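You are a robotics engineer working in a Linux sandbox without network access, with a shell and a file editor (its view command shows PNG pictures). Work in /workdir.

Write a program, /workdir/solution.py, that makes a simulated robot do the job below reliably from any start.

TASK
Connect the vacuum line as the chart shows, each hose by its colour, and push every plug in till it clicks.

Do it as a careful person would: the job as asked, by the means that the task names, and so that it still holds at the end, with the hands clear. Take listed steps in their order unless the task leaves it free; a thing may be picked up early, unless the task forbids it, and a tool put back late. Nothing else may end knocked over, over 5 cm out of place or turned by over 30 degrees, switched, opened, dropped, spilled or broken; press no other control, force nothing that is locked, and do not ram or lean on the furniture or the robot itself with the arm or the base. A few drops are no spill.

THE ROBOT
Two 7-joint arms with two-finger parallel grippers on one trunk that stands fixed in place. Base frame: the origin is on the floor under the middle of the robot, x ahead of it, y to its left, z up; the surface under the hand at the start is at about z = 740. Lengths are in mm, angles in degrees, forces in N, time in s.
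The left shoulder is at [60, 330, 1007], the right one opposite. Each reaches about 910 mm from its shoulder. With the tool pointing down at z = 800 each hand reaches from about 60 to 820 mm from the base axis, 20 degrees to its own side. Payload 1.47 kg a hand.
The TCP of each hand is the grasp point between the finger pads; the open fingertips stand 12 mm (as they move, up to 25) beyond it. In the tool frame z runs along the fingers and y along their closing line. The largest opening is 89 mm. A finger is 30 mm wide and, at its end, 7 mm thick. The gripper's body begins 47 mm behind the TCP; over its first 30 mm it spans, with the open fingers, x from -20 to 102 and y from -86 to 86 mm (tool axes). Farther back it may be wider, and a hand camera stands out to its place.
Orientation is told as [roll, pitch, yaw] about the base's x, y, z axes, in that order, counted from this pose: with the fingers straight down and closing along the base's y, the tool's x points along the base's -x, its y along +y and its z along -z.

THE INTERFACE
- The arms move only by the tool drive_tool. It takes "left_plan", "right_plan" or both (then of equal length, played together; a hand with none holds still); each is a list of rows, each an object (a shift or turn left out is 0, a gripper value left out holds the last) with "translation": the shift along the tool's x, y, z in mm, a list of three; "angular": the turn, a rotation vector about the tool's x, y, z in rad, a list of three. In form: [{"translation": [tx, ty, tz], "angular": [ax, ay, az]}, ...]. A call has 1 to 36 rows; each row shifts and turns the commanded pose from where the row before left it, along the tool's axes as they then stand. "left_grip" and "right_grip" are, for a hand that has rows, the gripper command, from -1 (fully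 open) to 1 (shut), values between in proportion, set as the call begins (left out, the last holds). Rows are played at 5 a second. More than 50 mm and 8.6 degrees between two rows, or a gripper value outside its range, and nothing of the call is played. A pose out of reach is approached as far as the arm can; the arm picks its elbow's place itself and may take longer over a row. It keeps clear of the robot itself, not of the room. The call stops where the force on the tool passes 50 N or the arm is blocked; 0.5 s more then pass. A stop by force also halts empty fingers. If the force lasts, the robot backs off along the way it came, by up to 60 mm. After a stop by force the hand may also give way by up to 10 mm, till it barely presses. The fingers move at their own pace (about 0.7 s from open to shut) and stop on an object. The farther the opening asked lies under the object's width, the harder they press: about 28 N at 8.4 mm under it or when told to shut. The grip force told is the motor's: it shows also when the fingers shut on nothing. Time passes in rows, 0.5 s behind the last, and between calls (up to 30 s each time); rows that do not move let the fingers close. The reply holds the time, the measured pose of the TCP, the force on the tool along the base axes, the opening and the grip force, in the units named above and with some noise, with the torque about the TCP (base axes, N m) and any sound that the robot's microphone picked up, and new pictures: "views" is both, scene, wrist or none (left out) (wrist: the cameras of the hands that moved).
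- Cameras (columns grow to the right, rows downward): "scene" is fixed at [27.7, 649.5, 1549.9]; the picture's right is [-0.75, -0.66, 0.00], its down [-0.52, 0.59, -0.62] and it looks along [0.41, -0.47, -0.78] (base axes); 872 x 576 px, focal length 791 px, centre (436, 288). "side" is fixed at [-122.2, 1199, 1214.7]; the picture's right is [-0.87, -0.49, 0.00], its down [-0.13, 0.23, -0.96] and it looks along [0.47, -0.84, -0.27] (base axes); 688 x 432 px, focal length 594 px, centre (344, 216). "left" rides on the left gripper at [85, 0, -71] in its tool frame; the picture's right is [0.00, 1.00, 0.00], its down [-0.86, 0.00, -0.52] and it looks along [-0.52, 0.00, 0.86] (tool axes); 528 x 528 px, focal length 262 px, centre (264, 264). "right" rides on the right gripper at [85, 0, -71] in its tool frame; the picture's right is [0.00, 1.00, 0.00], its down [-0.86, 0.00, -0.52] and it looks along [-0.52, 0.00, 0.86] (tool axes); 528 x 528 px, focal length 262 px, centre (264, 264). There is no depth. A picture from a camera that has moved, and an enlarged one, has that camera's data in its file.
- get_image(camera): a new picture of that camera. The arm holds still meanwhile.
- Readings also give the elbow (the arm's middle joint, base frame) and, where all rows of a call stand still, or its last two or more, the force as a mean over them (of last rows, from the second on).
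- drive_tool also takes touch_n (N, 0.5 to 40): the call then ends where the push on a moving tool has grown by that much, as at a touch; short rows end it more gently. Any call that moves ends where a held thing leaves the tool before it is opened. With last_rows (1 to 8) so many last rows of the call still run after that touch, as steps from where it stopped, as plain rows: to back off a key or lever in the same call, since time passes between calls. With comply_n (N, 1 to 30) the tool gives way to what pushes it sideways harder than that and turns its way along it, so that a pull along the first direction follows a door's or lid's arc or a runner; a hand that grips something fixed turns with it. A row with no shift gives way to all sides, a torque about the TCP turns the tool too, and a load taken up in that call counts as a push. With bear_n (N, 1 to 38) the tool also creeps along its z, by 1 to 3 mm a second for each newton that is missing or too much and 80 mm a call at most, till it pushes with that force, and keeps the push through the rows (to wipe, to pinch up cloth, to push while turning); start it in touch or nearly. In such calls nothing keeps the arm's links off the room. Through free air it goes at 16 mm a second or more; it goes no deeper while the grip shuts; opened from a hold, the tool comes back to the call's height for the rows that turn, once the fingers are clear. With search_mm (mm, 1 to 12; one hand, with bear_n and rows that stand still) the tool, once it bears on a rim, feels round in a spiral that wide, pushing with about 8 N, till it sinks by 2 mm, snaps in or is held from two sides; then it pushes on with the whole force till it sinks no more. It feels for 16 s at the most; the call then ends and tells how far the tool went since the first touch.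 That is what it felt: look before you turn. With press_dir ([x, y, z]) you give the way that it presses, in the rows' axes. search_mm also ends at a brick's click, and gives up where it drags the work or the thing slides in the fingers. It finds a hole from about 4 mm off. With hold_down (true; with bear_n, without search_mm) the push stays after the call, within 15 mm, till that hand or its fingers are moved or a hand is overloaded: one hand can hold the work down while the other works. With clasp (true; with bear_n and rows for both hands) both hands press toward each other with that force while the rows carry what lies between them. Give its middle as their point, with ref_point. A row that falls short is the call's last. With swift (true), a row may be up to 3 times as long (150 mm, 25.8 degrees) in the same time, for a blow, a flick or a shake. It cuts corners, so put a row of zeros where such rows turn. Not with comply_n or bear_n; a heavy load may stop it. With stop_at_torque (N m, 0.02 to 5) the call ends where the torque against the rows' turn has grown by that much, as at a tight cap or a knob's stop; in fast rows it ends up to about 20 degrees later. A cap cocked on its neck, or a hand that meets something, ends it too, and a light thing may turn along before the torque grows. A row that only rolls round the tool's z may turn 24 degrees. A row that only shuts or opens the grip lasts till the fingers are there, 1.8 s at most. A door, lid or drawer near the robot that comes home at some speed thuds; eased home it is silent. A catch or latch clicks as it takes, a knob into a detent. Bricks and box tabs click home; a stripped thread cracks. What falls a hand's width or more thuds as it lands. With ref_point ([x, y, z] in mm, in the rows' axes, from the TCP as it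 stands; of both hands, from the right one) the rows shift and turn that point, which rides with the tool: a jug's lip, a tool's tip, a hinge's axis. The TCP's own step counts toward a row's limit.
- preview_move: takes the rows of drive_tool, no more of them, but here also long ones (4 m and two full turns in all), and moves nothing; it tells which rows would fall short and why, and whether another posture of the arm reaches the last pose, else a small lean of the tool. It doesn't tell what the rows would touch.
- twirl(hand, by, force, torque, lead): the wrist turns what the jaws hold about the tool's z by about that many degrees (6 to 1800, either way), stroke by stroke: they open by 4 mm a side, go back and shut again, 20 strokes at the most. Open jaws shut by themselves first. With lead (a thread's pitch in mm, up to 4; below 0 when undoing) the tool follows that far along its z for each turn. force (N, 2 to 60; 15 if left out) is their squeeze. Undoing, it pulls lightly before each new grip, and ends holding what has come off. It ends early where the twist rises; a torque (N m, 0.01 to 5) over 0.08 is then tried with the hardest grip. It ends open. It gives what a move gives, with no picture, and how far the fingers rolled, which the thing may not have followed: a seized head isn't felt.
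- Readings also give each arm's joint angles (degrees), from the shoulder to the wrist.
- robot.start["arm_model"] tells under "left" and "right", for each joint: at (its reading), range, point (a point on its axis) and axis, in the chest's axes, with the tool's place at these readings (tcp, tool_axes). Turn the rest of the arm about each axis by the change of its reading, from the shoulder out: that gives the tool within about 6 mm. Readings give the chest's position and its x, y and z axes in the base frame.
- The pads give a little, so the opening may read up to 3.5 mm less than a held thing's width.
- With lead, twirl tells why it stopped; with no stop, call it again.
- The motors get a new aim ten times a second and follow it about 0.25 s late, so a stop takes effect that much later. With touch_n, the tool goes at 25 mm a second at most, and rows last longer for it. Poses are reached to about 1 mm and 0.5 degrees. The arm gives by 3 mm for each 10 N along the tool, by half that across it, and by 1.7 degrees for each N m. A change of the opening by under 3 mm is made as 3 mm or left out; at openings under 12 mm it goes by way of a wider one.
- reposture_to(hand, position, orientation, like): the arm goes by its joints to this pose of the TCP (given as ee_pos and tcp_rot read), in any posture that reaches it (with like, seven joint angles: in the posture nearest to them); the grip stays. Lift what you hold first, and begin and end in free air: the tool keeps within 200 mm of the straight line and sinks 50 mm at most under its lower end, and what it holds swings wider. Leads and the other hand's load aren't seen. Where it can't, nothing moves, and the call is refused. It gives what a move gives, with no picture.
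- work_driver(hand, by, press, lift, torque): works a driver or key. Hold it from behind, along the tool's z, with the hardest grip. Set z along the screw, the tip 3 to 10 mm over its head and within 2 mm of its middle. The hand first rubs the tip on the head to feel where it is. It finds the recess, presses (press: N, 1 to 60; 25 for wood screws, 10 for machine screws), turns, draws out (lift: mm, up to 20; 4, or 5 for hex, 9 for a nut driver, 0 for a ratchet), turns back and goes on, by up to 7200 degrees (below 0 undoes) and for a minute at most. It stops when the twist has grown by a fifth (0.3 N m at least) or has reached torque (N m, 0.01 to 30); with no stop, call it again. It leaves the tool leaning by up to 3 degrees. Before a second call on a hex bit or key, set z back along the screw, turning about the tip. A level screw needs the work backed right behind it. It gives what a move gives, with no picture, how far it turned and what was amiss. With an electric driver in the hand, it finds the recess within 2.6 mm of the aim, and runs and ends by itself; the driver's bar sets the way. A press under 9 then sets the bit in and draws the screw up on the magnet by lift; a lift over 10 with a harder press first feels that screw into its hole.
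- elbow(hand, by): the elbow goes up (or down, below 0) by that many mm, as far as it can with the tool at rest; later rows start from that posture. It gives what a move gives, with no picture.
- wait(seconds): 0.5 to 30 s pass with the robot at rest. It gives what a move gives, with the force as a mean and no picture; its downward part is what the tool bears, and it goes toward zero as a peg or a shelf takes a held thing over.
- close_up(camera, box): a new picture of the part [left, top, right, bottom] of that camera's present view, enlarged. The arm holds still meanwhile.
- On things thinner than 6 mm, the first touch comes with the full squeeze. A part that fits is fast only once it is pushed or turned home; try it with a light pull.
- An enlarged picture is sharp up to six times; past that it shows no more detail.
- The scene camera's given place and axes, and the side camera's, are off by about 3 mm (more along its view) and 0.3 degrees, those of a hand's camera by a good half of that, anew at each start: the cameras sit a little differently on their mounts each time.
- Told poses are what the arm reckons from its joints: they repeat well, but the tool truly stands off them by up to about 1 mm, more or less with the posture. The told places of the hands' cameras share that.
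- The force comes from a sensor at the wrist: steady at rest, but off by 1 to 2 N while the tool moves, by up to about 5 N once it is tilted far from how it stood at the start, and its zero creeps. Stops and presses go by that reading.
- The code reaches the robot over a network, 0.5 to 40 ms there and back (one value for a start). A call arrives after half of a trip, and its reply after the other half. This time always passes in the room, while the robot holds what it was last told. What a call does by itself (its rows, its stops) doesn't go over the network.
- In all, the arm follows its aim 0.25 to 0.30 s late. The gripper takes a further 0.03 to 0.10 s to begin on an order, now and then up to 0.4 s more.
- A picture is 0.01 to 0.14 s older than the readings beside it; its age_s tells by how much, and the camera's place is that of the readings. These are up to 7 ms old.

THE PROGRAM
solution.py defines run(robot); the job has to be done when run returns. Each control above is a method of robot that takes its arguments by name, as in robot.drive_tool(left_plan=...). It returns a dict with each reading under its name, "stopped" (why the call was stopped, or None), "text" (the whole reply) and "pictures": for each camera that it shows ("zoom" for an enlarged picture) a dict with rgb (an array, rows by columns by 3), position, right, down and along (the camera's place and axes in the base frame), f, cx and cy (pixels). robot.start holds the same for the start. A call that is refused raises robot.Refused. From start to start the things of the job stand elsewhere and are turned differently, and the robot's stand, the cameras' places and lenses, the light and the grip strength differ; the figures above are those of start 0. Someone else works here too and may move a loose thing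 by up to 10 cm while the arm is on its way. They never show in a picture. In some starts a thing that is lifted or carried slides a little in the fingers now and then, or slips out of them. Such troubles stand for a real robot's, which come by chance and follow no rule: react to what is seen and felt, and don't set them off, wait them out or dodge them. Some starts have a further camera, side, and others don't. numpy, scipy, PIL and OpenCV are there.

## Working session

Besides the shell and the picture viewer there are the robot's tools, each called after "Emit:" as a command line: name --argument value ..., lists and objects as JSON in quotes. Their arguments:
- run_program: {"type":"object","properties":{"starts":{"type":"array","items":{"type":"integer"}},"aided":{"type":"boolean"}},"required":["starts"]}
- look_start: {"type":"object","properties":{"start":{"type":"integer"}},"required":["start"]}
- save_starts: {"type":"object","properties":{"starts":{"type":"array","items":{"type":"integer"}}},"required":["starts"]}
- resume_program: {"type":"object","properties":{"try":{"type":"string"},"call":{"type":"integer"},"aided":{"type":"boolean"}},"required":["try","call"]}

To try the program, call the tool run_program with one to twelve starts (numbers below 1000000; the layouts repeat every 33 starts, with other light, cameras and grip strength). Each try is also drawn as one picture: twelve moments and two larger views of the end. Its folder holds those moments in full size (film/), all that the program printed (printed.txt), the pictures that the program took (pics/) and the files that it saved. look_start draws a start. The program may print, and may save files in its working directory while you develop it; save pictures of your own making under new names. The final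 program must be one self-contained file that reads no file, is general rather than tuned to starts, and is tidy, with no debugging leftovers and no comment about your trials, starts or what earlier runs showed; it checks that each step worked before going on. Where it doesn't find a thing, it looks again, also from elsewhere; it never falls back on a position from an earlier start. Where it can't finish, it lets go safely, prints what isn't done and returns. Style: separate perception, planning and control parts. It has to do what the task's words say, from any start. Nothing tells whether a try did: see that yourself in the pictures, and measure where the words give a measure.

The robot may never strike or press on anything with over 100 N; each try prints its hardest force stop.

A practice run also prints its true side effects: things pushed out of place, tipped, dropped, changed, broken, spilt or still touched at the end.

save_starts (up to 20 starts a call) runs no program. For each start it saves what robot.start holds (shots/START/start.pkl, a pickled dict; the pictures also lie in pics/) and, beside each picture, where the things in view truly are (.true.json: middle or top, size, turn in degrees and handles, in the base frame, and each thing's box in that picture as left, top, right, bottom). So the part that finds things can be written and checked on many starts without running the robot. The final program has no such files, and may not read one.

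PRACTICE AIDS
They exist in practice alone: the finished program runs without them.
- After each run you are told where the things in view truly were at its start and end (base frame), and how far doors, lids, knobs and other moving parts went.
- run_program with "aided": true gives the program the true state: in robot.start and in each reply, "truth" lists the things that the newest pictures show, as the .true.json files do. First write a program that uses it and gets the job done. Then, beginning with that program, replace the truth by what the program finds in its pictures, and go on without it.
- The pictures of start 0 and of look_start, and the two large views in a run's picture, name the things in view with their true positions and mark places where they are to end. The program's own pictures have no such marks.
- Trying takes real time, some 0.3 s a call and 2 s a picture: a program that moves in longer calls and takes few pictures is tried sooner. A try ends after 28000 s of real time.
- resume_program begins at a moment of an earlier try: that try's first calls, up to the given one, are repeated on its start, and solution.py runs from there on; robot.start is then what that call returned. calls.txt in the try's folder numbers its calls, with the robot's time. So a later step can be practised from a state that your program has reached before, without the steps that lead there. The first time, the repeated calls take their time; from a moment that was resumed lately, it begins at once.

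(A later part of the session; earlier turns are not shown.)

View /workdir/runs/032_start936681/film.png

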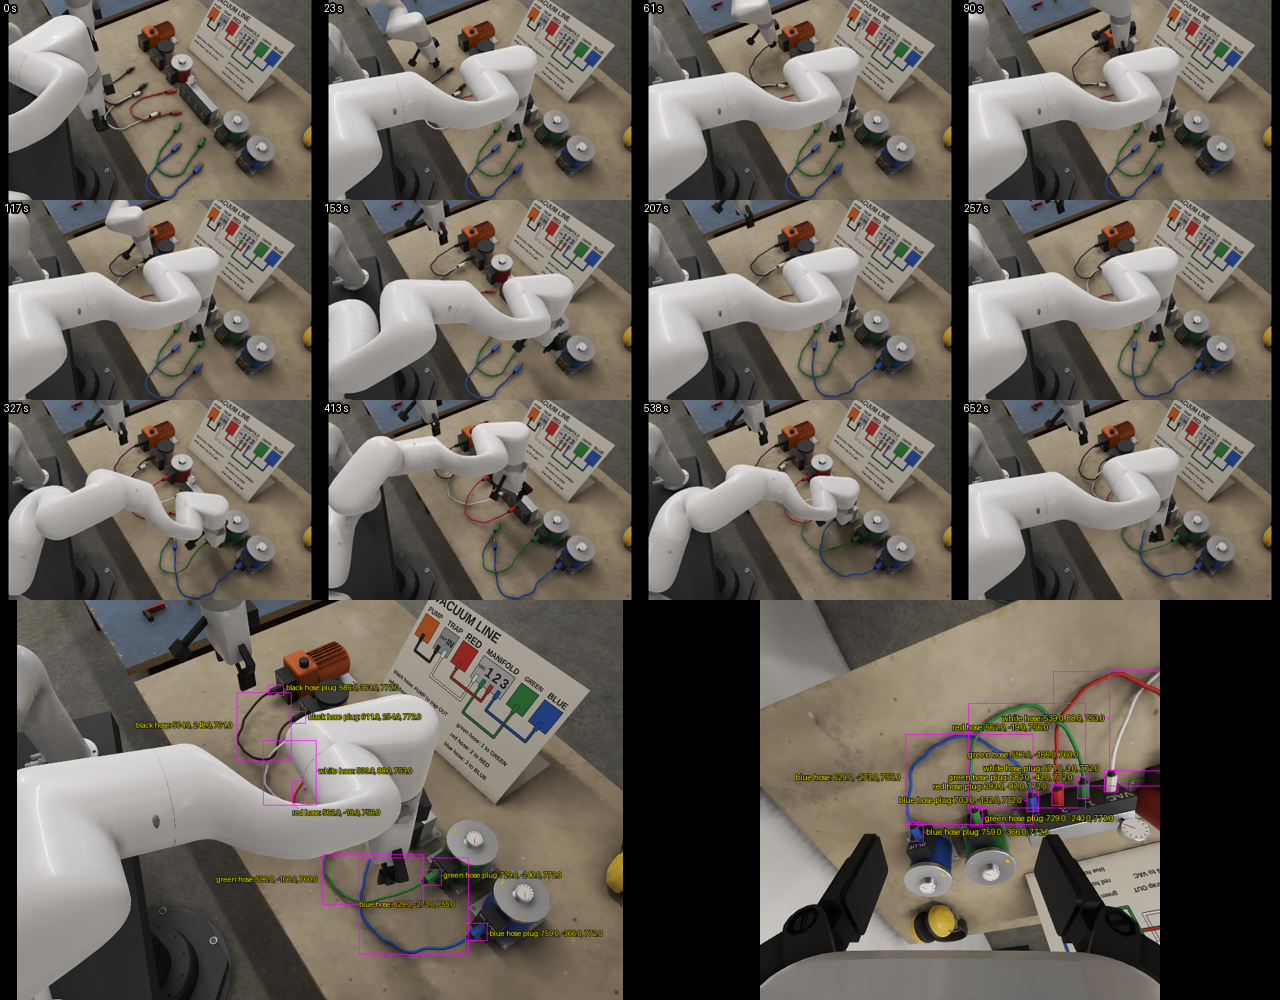

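Emit:
run_program --starts '[910824,881211,239429,116981,6917,561191,980911,813984,284135,377154,866030,873310]' --aided false

```text
start 910824: the program ran to its end; ended at 567 s after 379 calls; force stops 0; side effects: none; picture: runs/033_start910824/film.png
truly, at the start (base frame, mm): black hose middle [238.0, 253.0, 740.0]; black hose plug middle [346.0, 330.0, 746.0], turned -81.0 degrees; black hose plug middle [365.0, 215.0, 746.0], turned -81.0 degrees; white hose middle [330.0, -46.0, 744.0]; white hose plug middle [408.0, 58.0, 746.0], turned -64.0 degrees; white hose plug middle [469.0, -53.0, 746.0], turned -70.0 degrees; red hose middle [312.0, -58.0, 741.0]; red hose plug middle [436.0, -9.0, 746.0], turned -92.0 degrees; red hose plug middle [427.0, -119.0, 746.0], turned -92.0 degrees; green hose middle [349.0, -232.0, 741.0]; green hose plug middle [466.0, -170.0, 746.0], turned -88.0 degrees; green hose plug middle [470.0, -286.0, 746.0], turned -88.0 degrees; blue hose middle [421.0, -461.0, 741.0]; blue hose plug middle [532.0, -388.0, 746.0], turned -83.0 degrees; blue hose plug middle [547.0, -503.0, 746.0], turned -83.0 degrees
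truly, at the end (base frame, mm): black hose middle [413.0, 260.0, 758.0]; black hose plug middle [527.0, 322.0, 777.0], turned -87.0 degrees; black hose plug middle [533.0, 210.0, 777.0], turned -87.0 degrees; white hose middle [430.0, 52.0, 761.0]; white hose plug middle [535.0, 164.0, 777.0], turned -87.0 degrees; white hose plug middle [545.0, -48.0, 777.0], turned -88.0 degrees; red hose middle [434.0, -45.0, 759.0]; red hose plug middle [540.0, 62.0, 777.0], turned -87.0 degrees; red hose plug middle [550.0, -141.0, 777.0], turned -87.0 degrees; green hose middle [442.0, -201.0, 757.0]; green hose plug middle [548.0, -95.0, 777.0], turned -87.0 degrees; green hose plug middle [558.0, -297.0, 777.0], turned -88.0 degrees; blue hose middle [452.0, -312.0, 762.0]; blue hose plug middle [552.0, -187.0, 777.0], turned -86.0 degrees; blue hose plug middle [564.0, -427.0, 777.0], turned -87.0 degrees

start 881211: the program ran to its end; ended at 550 s after 335 calls; force stops 0; side effects: none; picture: runs/033_start881211/film.png
truly, at the start (base frame, mm): black hose middle [250.0, 409.0, 750.0]; black hose plug middle [375.0, 453.0, 754.0], turned -97.0 degrees; black hose plug middle [361.0, 337.0, 754.0], turned -97.0 degrees; white hose middle [353.0, 84.0, 755.0]; white hose plug middle [441.0, 175.0, 754.0], turned -76.0 degrees; white hose plug middle [492.0, 60.0, 754.0], turned -76.0 degrees; red hose middle [344.0, 88.0, 750.0]; red hose plug middle [481.0, 133.0, 754.0], turned -92.0 degrees; red hose plug middle [444.0, 16.0, 754.0], turned -95.0 degrees; green hose middle [341.0, -98.0, 750.0]; green hose plug middle [463.0, -45.0, 754.0], turned -93.0 degrees; green hose plug middle [457.0, -161.0, 754.0], turned -93.0 degrees;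 blue hose middle [255.0, -278.0, 748.0]; blue hose plug middle [367.0, -207.0, 754.0], turned -84.0 degrees; blue hose plug middle [380.0, -322.0, 754.0], turned -84.0 degrees
truly, at the end (base frame, mm): black hose middle [368.0, 364.0, 766.0]; black hose plug middle [479.0, 432.0, 786.0], turned -84.0 degrees; black hose plug middle [491.0, 321.0, 785.0], turned -84.0 degrees; white hose middle [398.0, 157.0, 770.0]; white hose plug middle [496.0, 275.0, 785.0], turned -83.0 degrees; white hose plug middle [519.0, 63.0, 786.0], turned -84.0 degrees; red hose middle [408.0, 61.0, 768.0]; red hose plug middle [507.0, 173.0, 786.0], turned -84.0 degrees; red hose plug middle [529.0, -28.0, 785.0], turned -84.0 degrees; green hose middle [425.0, -96.0, 765.0]; green hose plug middle [524.0, 17.0, 785.0], turned -83.0 degrees; green hose plug middle [546.0, -184.0, 785.0], turned -84.0 degrees; blue hose middle [441.0, -205.0, 771.0]; blue hose plug middle [534.0, -74.0, 786.0], turned -83.0 degrees; blue hose plug middle [560.0, -314.0, 786.0], turned -84.0 degrees

start 239429: the program ran to its end; ended at 580 s after 364 calls; force stops 0; side effects: none; picture: runs/033_start239429/film.png
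truly, at the start (base frame, mm): black hose middle [495.0, 360.0, 742.0]; black hose plug middle [624.0, 390.0, 747.0], turned -103.0 degrees; black hose plug middle [598.0, 276.0, 747.0], turned -103.0 degrees; white hose middle [417.0, 155.0, 742.0]; white hose plug middle [545.0, 191.0, 747.0], turned -100.0 degrees; white hose plug middle [524.0, 77.0, 747.0], turned -100.0 degrees; red hose middle [481.0, 79.0, 744.0]; red hose plug middle [612.0, 89.0, 747.0], turned -112.0 degrees; red hose plug middle [571.0, -19.0, 747.0], turned -112.0 degrees; green hose middle [400.0, -152.0, 742.0]; green hose plug middle [532.0, -139.0, 747.0], turned -110.0 degrees; green hose plug middle [492.0, -248.0, 747.0], turned -110.0 degrees; blue hose middle [403.0, -306.0, 742.0]; blue hose plug middle [534.0, -325.0, 747.0], turned -124.0 degrees; blue hose plug middle [469.0, -421.0, 747.0], turned -124.0 degrees
truly, at the end (base frame, mm): black hose middle [552.0, 285.0, 759.0]; black hose plug middle [674.0, 329.0, 778.0], turned -95.0 degrees; black hose plug middle [664.0, 217.0, 778.0], turned -96.0 degrees; white hose middle [540.0, 76.0, 762.0]; white hose plug middle [659.0, 171.0, 778.0], turned -95.0 degrees; white hose plug middle [640.0, -40.0, 778.0], turned -96.0 degrees; red hose middle [530.0, -21.0, 760.0]; red hose plug middle [650.0, 70.0, 778.0], turned -95.0 degrees; red hose plug middle [631.0, -132.0, 778.0], turned -96.0 degrees; green hose middle [516.0, -178.0, 758.0]; green hose plug middle [635.0, -87.0, 778.0], turned -95.0 degrees; green hose plug middle [617.0, -288.0, 778.0], turned -96.0 degrees; blue hose middle [510.0, -289.0, 764.0]; blue hose plug middle [627.0, -178.0, 778.0], turned -95.0 degrees; blue hose plug middle [605.0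, -418.0, 778.0], turned -95.0 degrees

start 116981: the program ran to its end; ended at 588 s after 358 calls; force stops 0; side effects: none; picture: runs/033_start116981/film.png
truly, at the start (base frame, mm): black hose middle [383.0, 150.0, 748.0]; black hose plug middle [515.0, 137.0, 750.0], turned -122.0 degrees; black hose plug middle [455.0, 37.0, 751.0], turned -121.0 degrees; white hose middle [385.0, 30.0, 746.0]; white hose plug middle [503.0, 89.0, 750.0], turned -90.0 degrees; white hose plug middle [505.0, -28.0, 750.0], turned -89.0 degrees; red hose middle [391.0, -152.0, 748.0]; red hose plug middle [502.0, -79.0, 750.0], turned -82.0 degrees; red hose plug middle [516.0, -189.0, 751.0], turned -80.0 degrees; green hose middle [378.0, -261.0, 748.0]; green hose plug middle [508.0, -256.0, 750.0], turned -115.0 degrees; green hose plug middle [466.0, -363.0, 750.0], turned -114.0 degrees; blue hose middle [313.0, -398.0, 746.0]; blue hose plug middle [444.0, -418.0, 750.0], turned -125.0 degrees; blue hose plug middle [377.0, -513.0, 750.0], turned -125.0 degrees
truly, at the end (base frame, mm): black hose middle [482.0, 186.0, 763.0]; black hose plug middle [605.0, 229.0, 782.0], turned -96.0 degrees; black hose plug middle [593.0, 117.0, 782.0], turned -96.0 degrees; white hose middle [467.0, -22.0, 766.0]; white hose plug middle [588.0, 71.0, 782.0], turned -96.0 degrees; white hose plug middle [565.0, -140.0, 782.0], turned -97.0 degrees; red hose middle [456.0, -119.0, 762.0]; red hose plug middle [577.0, -30.0, 782.0], turned -96.0 degrees; red hose plug middle [554.0, -232.0, 782.0], turned -96.0 degrees; green hose middle [437.0, -275.0, 766.0]; green hose plug middle [559.0, -186.0, 781.0], turned -96.0 degrees; green hose plug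 middle [537.0, -388.0, 782.0], turned -96.0 degrees; blue hose middle [432.0, -385.0, 765.0]; blue hose plug middle [549.0, -277.0, 782.0], turned -96.0 degrees; blue hose plug middle [523.0, -517.0, 782.0], turned -96.0 degrees

start 6917: the program ran to its end; ended at 603 s after 365 calls; force stops 0; side effects: none; picture: runs/033_start6917/film.png
truly, at the start (base frame, mm): black hose middle [357.0, 323.0, 735.0]; black hose plug middle [478.0, 379.0, 739.0], turned -91.0 degrees; black hose plug middle [475.0, 263.0, 739.0], turned -91.0 degrees; white hose middle [377.0, 142.0, 735.0]; white hose plug middle [498.0, 197.0, 739.0], turned -91.0 degrees; white hose plug middle [495.0, 81.0, 739.0], turned -91.0 degrees; red hose middle [446.0, -80.0, 735.0]; red hose plug middle [578.0, -73.0, 739.0], turned -113.0 degrees; red hose plug middle [534.0, -180.0, 739.0], turned -113.0 degrees; green hose middle [398.0, -226.0, 735.0]; green hose plug middle [486.0, -129.0, 739.0], turned -68.0 degrees; green hose plug middle [531.0, -232.0, 739.0], turned -68.0 degrees; blue hose middle [357.0, -244.0, 737.0]; blue hose plug middle [479.0, -207.0, 739.0], turned -98.0 degrees; blue hose plug middle [472.0, -286.0, 739.0], turned -82.0 degrees
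truly, at the end (base frame, mm): black hose middle [494.0, 301.0, 752.0]; black hose plug middle [610.0, 360.0, 771.0], turned -89.0 degrees; black hose plug middle [613.0, 248.0, 771.0], turned -89.0 degrees; white hose middle [508.0, 93.0, 751.0]; white hose plug middle [614.0, 202.0, 771.0], turned -88.0 degrees; white hose plug middle [620.0, -11.0, 771.0], turned -89.0 degrees; red hose middle [509.0, -4.0, 752.0]; red hose plug middle [617.0, 100.0, 771.0], turned -88.0 degrees; red hose plug middle [622.0, -103.0, 771.0], turned -89.0 degrees; green hose middle [512.0, -162.0, 753.0]; green hose plug middle [621.0, -57.0, 771.0], turned -88.0 degrees; green hose plug middle [626.0, -260.0, 771.0], turned -89.0 degrees; blue hose middle [520.0, -272.0, 757.0]; blue hose plug middle [623.0, -149.0, 771.0], turned -88.0 degrees; blue hose plug middle [629.0, -390.0, 771.0], turned -89.0 degrees

start 561191: the program ran to its end; ended at 681 s after 435 calls; force stops 0; side effects: none; picture: runs/033_start561191/film.png
truly, at the start (base frame, mm): black hose middle [224.0, 339.0, 748.0]; black hose plug middle [351.0, 379.0, 753.0], turned -99.0 degrees; black hose plug middle [333.0, 264.0, 753.0], turned -99.0 degrees; white hose middle [295.0, -24.0, 751.0]; white hose plug middle [340.0, 102.0, 753.0], turned -44.0 degrees; white hose plug middle [420.0, 17.0, 753.0], turned -47.0 degrees; red hose middle [409.0, 63.0, 753.0]; red hose plug middle [530.0, 120.0, 753.0], turned -93.0 degrees; red hose plug middle [523.0, 3.0, 753.0], turned -91.0 degrees; green hose middle [360.0, -115.0, 751.0]; green hose plug middle [481.0, -77.0, 754.0], turned -99.0 degrees; green hose plug middle [477.0, -181.0, 753.0], turned -97.0 degrees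; blue hose middle [442.0, -265.0, 749.0]; blue hose plug middle [574.0, -246.0, 753.0], turned -108.0 degrees; blue hose plug middle [538.0, -356.0, 753.0], turned -108.0 degrees
truly, at the end (base frame, mm): black hose middle [399.0, 332.0, 766.0]; black hose plug middle [507.0, 404.0, 785.0], turned -82.0 degrees; black hose plug middle [523.0, 293.0, 785.0], turned -82.0 degrees; white hose middle [435.0, 128.0, 765.0]; white hose plug middle [529.0, 247.0, 785.0], turned -81.0 degrees; white hose plug middle [559.0, 37.0, 785.0], turned -82.0 degrees; red hose middle [448.0, 29.0, 771.0]; red hose plug middle [543.0, 146.0, 785.0], turned -82.0 degrees; red hose plug middle [571.0, -54.0, 785.0], turned -82.0 degrees; green hose middle [470.0, -128.0, 765.0]; green hose plug middle [565.0, -9.0, 785.0], turned -82.0 degrees; green hose plug middle [593.0, -210.0, 785.0], turned -82.0 degrees; blue hose middle [489.0, -234.0, 771.0]; blue hose plug middle [578.0, -100.0, 785.0], turned -81.0 degrees; blue hose plug middle [611.0, -338.0, 785.0], turned -83.0 degrees

start 980911: the program ran to its end; ended at 588 s after 360 calls; force stops 0; side effects: none; picture: runs/033_start980911/film.png
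truly, at the start (base frame, mm): black hose middle [500.0, 325.0, 739.0]; black hose plug middle [580.0, 431.0, 743.0], turned -63.0 degrees; black hose plug middle [633.0, 328.0, 743.0], turned -63.0 degrees; white hose middle [572.0, 83.0, 739.0]; white hose plug middle [681.0, 152.0, 743.0], turned -81.0 degrees; white hose plug middle [699.0, 38.0, 743.0], turned -81.0 degrees; red hose middle [638.0, -122.0, 739.0]; red hose plug middle [718.0, -17.0, 743.0], turned -64.0 degrees; red hose plug middle [770.0, -120.0, 743.0], turned -63.0 degrees; green hose middle [533.0, -73.0, 741.0]; green hose plug middle [623.0, 18.0, 743.0], turned -75.0 degrees; green hose plug middle [673.0, -105.0, 744.0], turned -82.0 degrees; blue hose middle [630.0, -294.0, 739.0]; blue hose plug middle [760.0, -266.0, 743.0], turned -104.0 degrees; blue hose plug middle [732.0, -378.0, 743.0], turned -104.0 degrees
truly, at the end (base frame, mm): black hose middle [622.0, 350.0, 756.0]; black hose plug middle [731.0, 420.0, 775.0], turned -83.0 degrees; black hose plug middle [745.0, 309.0, 775.0], turned -83.0 degrees; white hose middle [653.0, 148.0, 756.0]; white hose plug middle [750.0, 263.0, 775.0], turned -83.0 degrees; white hose plug middle [775.0, 52.0, 775.0], turned -83.0 degrees; red hose middle [663.0, 47.0, 759.0]; red hose plug middle [762.0, 162.0, 774.0], turned -83.0 degrees; red hose plug middle [786.0, -40.0, 775.0], turned -84.0 degrees; green hose middle [685.0, -113.0, 756.0]; green hose plug middle [781.0, 6.0, 774.0], turned -83.0 degrees; green hose plug middle [805.0, -196.0, 774.0], turned -83.0 degrees; blue hose middle [702.0, -218.0, 756.0]; blue hose plug middle [792.0, -86.0, 775.0], turned -83.0 degrees; blue hose plug middle [820.0, -325.0, 775.0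], turned -84.0 degrees

start 813984: the program ran to its end; ended at 576 s after 371 calls; force stops 0; side effects: none; picture: runs/033_start813984/film.png
truly, at the start (base frame, mm): black hose middle [225.0, 216.0, 745.0]; black hose plug middle [347.0, 260.0, 747.0], turned -96.0 degrees; black hose plug middle [341.0, 155.0, 747.0], turned -94.0 degrees; white hose middle [305.0, 163.0, 743.0]; white hose plug middle [430.0, 206.0, 747.0], turned -97.0 degrees; white hose plug middle [416.0, 91.0, 747.0], turned -97.0 degrees; red hose middle [297.0, -103.0, 744.0]; red hose plug middle [427.0, -55.0, 747.0], turned -94.0 degrees; red hose plug middle [402.0, -180.0, 748.0], turned -98.0 degrees; green hose middle [382.0, -216.0, 743.0]; green hose plug middle [485.0, -139.0, 747.0], turned -81.0 degrees; green hose plug middle [514.0, -252.0, 747.0], turned -80.0 degrees; blue hose middle [389.0, -235.0, 751.0]; blue hose plug middle [520.0, -198.0, 749.0], turned -98.0 degrees; blue hose plug middle [493.0, -309.0, 747.0], turned -97.0 degrees
truly, at the end (base frame, mm): black hose middle [394.0, 298.0, 759.0]; black hose plug middle [509.0, 358.0, 779.0], turned -88.0 degrees; black hose plug middle [513.0, 246.0, 778.0], turned -88.0 degrees; white hose middle [409.0, 90.0, 759.0]; white hose plug middle [515.0, 200.0, 779.0], turned -88.0 degrees; white hose plug middle [522.0, -12.0, 779.0], turned -89.0 degrees; red hose middle [411.0, -7.0, 763.0]; red hose plug middle [518.0, 98.0, 779.0], turned -88.0 degrees; red hose plug middle [526.0, -105.0, 779.0], turned -88.0 degrees; green hose middle [417.0, -164.0, 759.0]; green hose plug middle [524.0, -59.0, 779.0], turned -88.0 degrees; green hose plug middle [531.0, -261.0,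 779.0], turned -88.0 degrees; blue hose middle [426.0, -275.0, 764.0]; blue hose plug middle [527.0, -151.0, 779.0], turned -88.0 degrees; blue hose plug middle [536.0, -391.0, 779.0], turned -88.0 degrees

start 284135: the program ran to its end; ended at 575 s after 365 calls; force stops 0; side effects: none; picture: runs/033_start284135/film.png
truly, at the start (base frame, mm): black hose middle [294.0, 205.0, 742.0]; black hose plug middle [411.0, 267.0, 746.0], turned -88.0 degrees; black hose plug middle [415.0, 151.0, 746.0], turned -88.0 degrees; white hose middle [297.0, 24.0, 744.0]; white hose plug middle [402.0, 93.0, 746.0], turned -85.0 degrees; white hose plug middle [428.0, -14.0, 746.0], turned -83.0 degrees; red hose middle [309.0, 15.0, 744.0]; red hose plug middle [443.0, 29.0, 746.0], turned -106.0 degrees; red hose plug middle [398.0, -84.0, 746.0], turned -113.0 degrees; green hose middle [323.0, -205.0, 742.0]; green hose plug middle [434.0, -141.0, 746.0], turned -83.0 degrees; green hose plug middle [442.0, -213.0, 746.0], turned -67.0 degrees; blue hose middle [370.0, -336.0, 742.0]; blue hose plug middle [503.0, -340.0, 746.0], turned -115.0 degrees; blue hose plug middle [449.0, -442.0, 746.0], turned -118.0 degrees
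truly, at the end (base frame, mm): black hose middle [399.0, 292.0, 759.0]; black hose plug middle [513.0, 355.0, 778.0], turned -87.0 degrees; black hose plug middle [520.0, 243.0, 778.0], turned -87.0 degrees; white hose middle [419.0, 84.0, 758.0]; white hose plug middle [522.0, 197.0, 777.0], turned -86.0 degrees; white hose plug middle [534.0, -16.0, 778.0], turned -87.0 degrees; red hose middle [422.0, -12.0, 762.0]; red hose plug middle [528.0, 95.0, 778.0], turned -86.0 degrees; red hose plug middle [539.0, -108.0, 778.0], turned -87.0 degrees; green hose middle [431.0, -169.0, 758.0]; green hose plug middle [536.0, -62.0, 778.0], turned -87.0 degrees; green hose plug middle [547.0, -264.0, 778.0], turned -87.0 degrees; blue hose middle [442.0, -280.0, 763.0]; blue hose plug middle [541.0, -154.0, 778.0], turned -87.0 degrees; blue hose plug middle [555.0, -394.0, 778.0], turned -87.0 degrees

start 377154: the program ran to its end; ended at 565 s after 352 calls; force stops 0; side effects: none; picture: runs/033_start377154/film.png
truly, at the start (base frame, mm): black hose middle [332.0, 299.0, 748.0]; black hose plug middle [403.0, 415.0, 751.0], turned -56.0 degrees; black hose plug middle [459.0, 314.0, 752.0], turned -54.0 degrees; white hose middle [394.0, 203.0, 749.0]; white hose plug middle [517.0, 251.0, 751.0], turned -95.0 degrees; white hose plug middle [509.0, 137.0, 751.0], turned -94.0 degrees; red hose middle [410.0, 21.0, 747.0]; red hose plug middle [529.0, 80.0, 751.0], turned -89.0 degrees; red hose plug middle [530.0, -36.0, 751.0], turned -89.0 degrees; green hose middle [421.0, -126.0, 749.0]; green hose plug middle [465.0, 2.0, 751.0], turned -42.0 degrees; green hose plug middle [547.0, -87.0, 751.0], turned -48.0 degrees;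 blue hose middle [380.0, -223.0, 745.0]; blue hose plug middle [472.0, -126.0, 751.0], turned -69.0 degrees; blue hose plug middle [512.0, -240.0, 751.0], turned -71.0 degrees
truly, at the end (base frame, mm): black hose middle [458.0, 311.0, 766.0]; black hose plug middle [545.0, 420.0, 782.0], turned -77.0 degrees; black hose plug middle [570.0, 311.0, 783.0], turned -76.0 degrees; white hose middle [495.0, 153.0, 774.0]; white hose plug middle [580.0, 266.0, 782.0], turned -78.0 degrees; white hose plug middle [627.0, 59.0, 783.0], turned -78.0 degrees; red hose middle [518.0, 43.0, 763.0]; red hose plug middle [603.0, 167.0, 782.0], turned -77.0 degrees; red hose plug middle [648.0, -31.0, 782.0], turned -77.0 degrees; green hose middle [552.0, -109.0, 765.0]; green hose plug middle [638.0, 14.0, 782.0], turned -77.0 degrees; green hose plug middle [683.0, -184.0, 782.0], turned -77.0 degrees; blue hose middle [582.0, -217.0, 768.0]; blue hose plug middle [658.0, -76.0, 782.0], turned -77.0 degrees; blue hose plug middle [713.0, -311.0, 782.0], turned -77.0 degrees

start 866030: the program ran to its end; ended at 624 s after 397 calls; force stops 0; side effects: none; picture: runs/033_start866030/film.png
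truly, at the start (base frame, mm): black hose middle [452.0, 196.0, 744.0]; black hose plug middle [557.0, 282.0, 747.0], turned -74.0 degrees; black hose plug middle [578.0, 170.0, 747.0], turned -75.0 degrees; white hose middle [492.0, 219.0, 744.0]; white hose plug middle [624.0, 216.0, 747.0], turned -120.0 degrees; white hose plug middle [557.0, 91.0, 748.0], turned -131.0 degrees; red hose middle [506.0, -113.0, 742.0]; red hose plug middle [634.0, -81.0, 747.0], turned -102.0 degrees; red hose plug middle [610.0, -194.0, 747.0], turned -102.0 degrees; green hose middle [450.0, -94.0, 744.0]; green hose plug middle [550.0, -13.0, 747.0], turned -76.0 degrees; green hose plug middle [580.0, -114.0, 747.0], turned -75.0 degrees; blue hose middle [507.0, -357.0, 742.0]; blue hose plug middle [628.0, -302.0, 747.0], turned -91.0 degrees; blue hose plug middle [625.0, -418.0, 747.0], turned -91.0 degrees
truly, at the end (base frame, mm): black hose middle [632.0, 290.0, 760.0]; black hose plug middle [752.0, 354.0, 778.0], turned -96.0 degrees; black hose plug middle [740.0, 242.0, 778.0], turned -96.0 degrees; white hose middle [626.0, 127.0, 765.0]; white hose plug middle [735.0, 197.0, 778.0], turned -97.0 degrees; white hose plug middle [712.0, -15.0, 778.0], turned -97.0 degrees; red hose middle [602.0, 6.0, 762.0]; red hose plug middle [724.0, 95.0, 778.0], turned -96.0 degrees; red hose plug middle [702.0, -106.0, 778.0], turned -97.0 degrees; green hose middle [586.0, -149.0, 761.0]; green hose plug middle [707.0, -61.0, 778.0], turned -96.0 degrees; green hose plug middle [685.0, -262.0, 778.0], turned -96.0 degrees; blue hose middle [579.0, -260.0, 763.0]; blue hose plug middle [697.0, -152.0, 778.0], turned -96.0 degrees; blue hose plug middle [671.0, -392.0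, 778.0], turned -97.0 degrees

start 873310: the program ran to its end; ended at 533 s after 347 calls; force stops 0; side effects: none; picture: runs/033_start873310/film.png
truly, at the start (base frame, mm): black hose middle [422.0, 254.0, 749.0]; black hose plug middle [496.0, 365.0, 753.0], turned -60.0 degrees; black hose plug middle [555.0, 264.0, 753.0], turned -60.0 degrees; white hose middle [294.0, 76.0, 748.0]; white hose plug middle [424.0, 101.0, 753.0], turned -105.0 degrees; white hose plug middle [393.0, -12.0, 753.0], turned -105.0 degrees; red hose middle [418.0, 20.0, 749.0]; red hose plug middle [531.0, 88.0, 753.0], turned -85.0 degrees; red hose plug middle [542.0, -28.0, 753.0], turned -85.0 degrees; green hose middle [376.0, -121.0, 749.0]; green hose plug middle [508.0, -131.0, 753.0], turned -121.0 degrees; green hose plug middle [449.0, -231.0, 753.0], turned -120.0 degrees; blue hose middle [439.0, -366.0, 749.0]; blue hose plug middle [566.0, -330.0, 753.0], turned -100.0 degrees; blue hose plug middle [546.0, -444.0, 753.0], turned -100.0 degrees
truly, at the end (base frame, mm): black hose middle [459.0, 304.0, 766.0]; black hose plug middle [574.0, 364.0, 785.0], turned -88.0 degrees; black hose plug middle [578.0, 252.0, 785.0], turned -88.0 degrees; white hose middle [474.0, 95.0, 769.0]; white hose plug middle [580.0, 206.0, 785.0], turned -87.0 degrees; white hose plug middle [589.0, -6.0, 785.0], turned -88.0 degrees; red hose middle [478.0, -1.0, 767.0]; red hose plug middle [584.0, 105.0, 785.0], turned -87.0 degrees; red hose plug middle [593.0, -98.0, 785.0], turned -88.0 degrees; green hose middle [484.0, -159.0, 765.0]; green hose plug middle [591.0, -52.0, 785.0], turned -87.0 degrees; green hose plug middle [599.0,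 -255.0, 785.0], turned -88.0 degrees; blue hose middle [493.0, -269.0, 771.0]; blue hose plug middle [594.0, -144.0, 785.0], turned -87.0 degrees; blue hose plug middle [604.0, -385.0, 785.0], turned -88.0 degrees
```

```bash
cd /workdir; cat runs/033*/printed.txt | wc -c
```

```text
0
```

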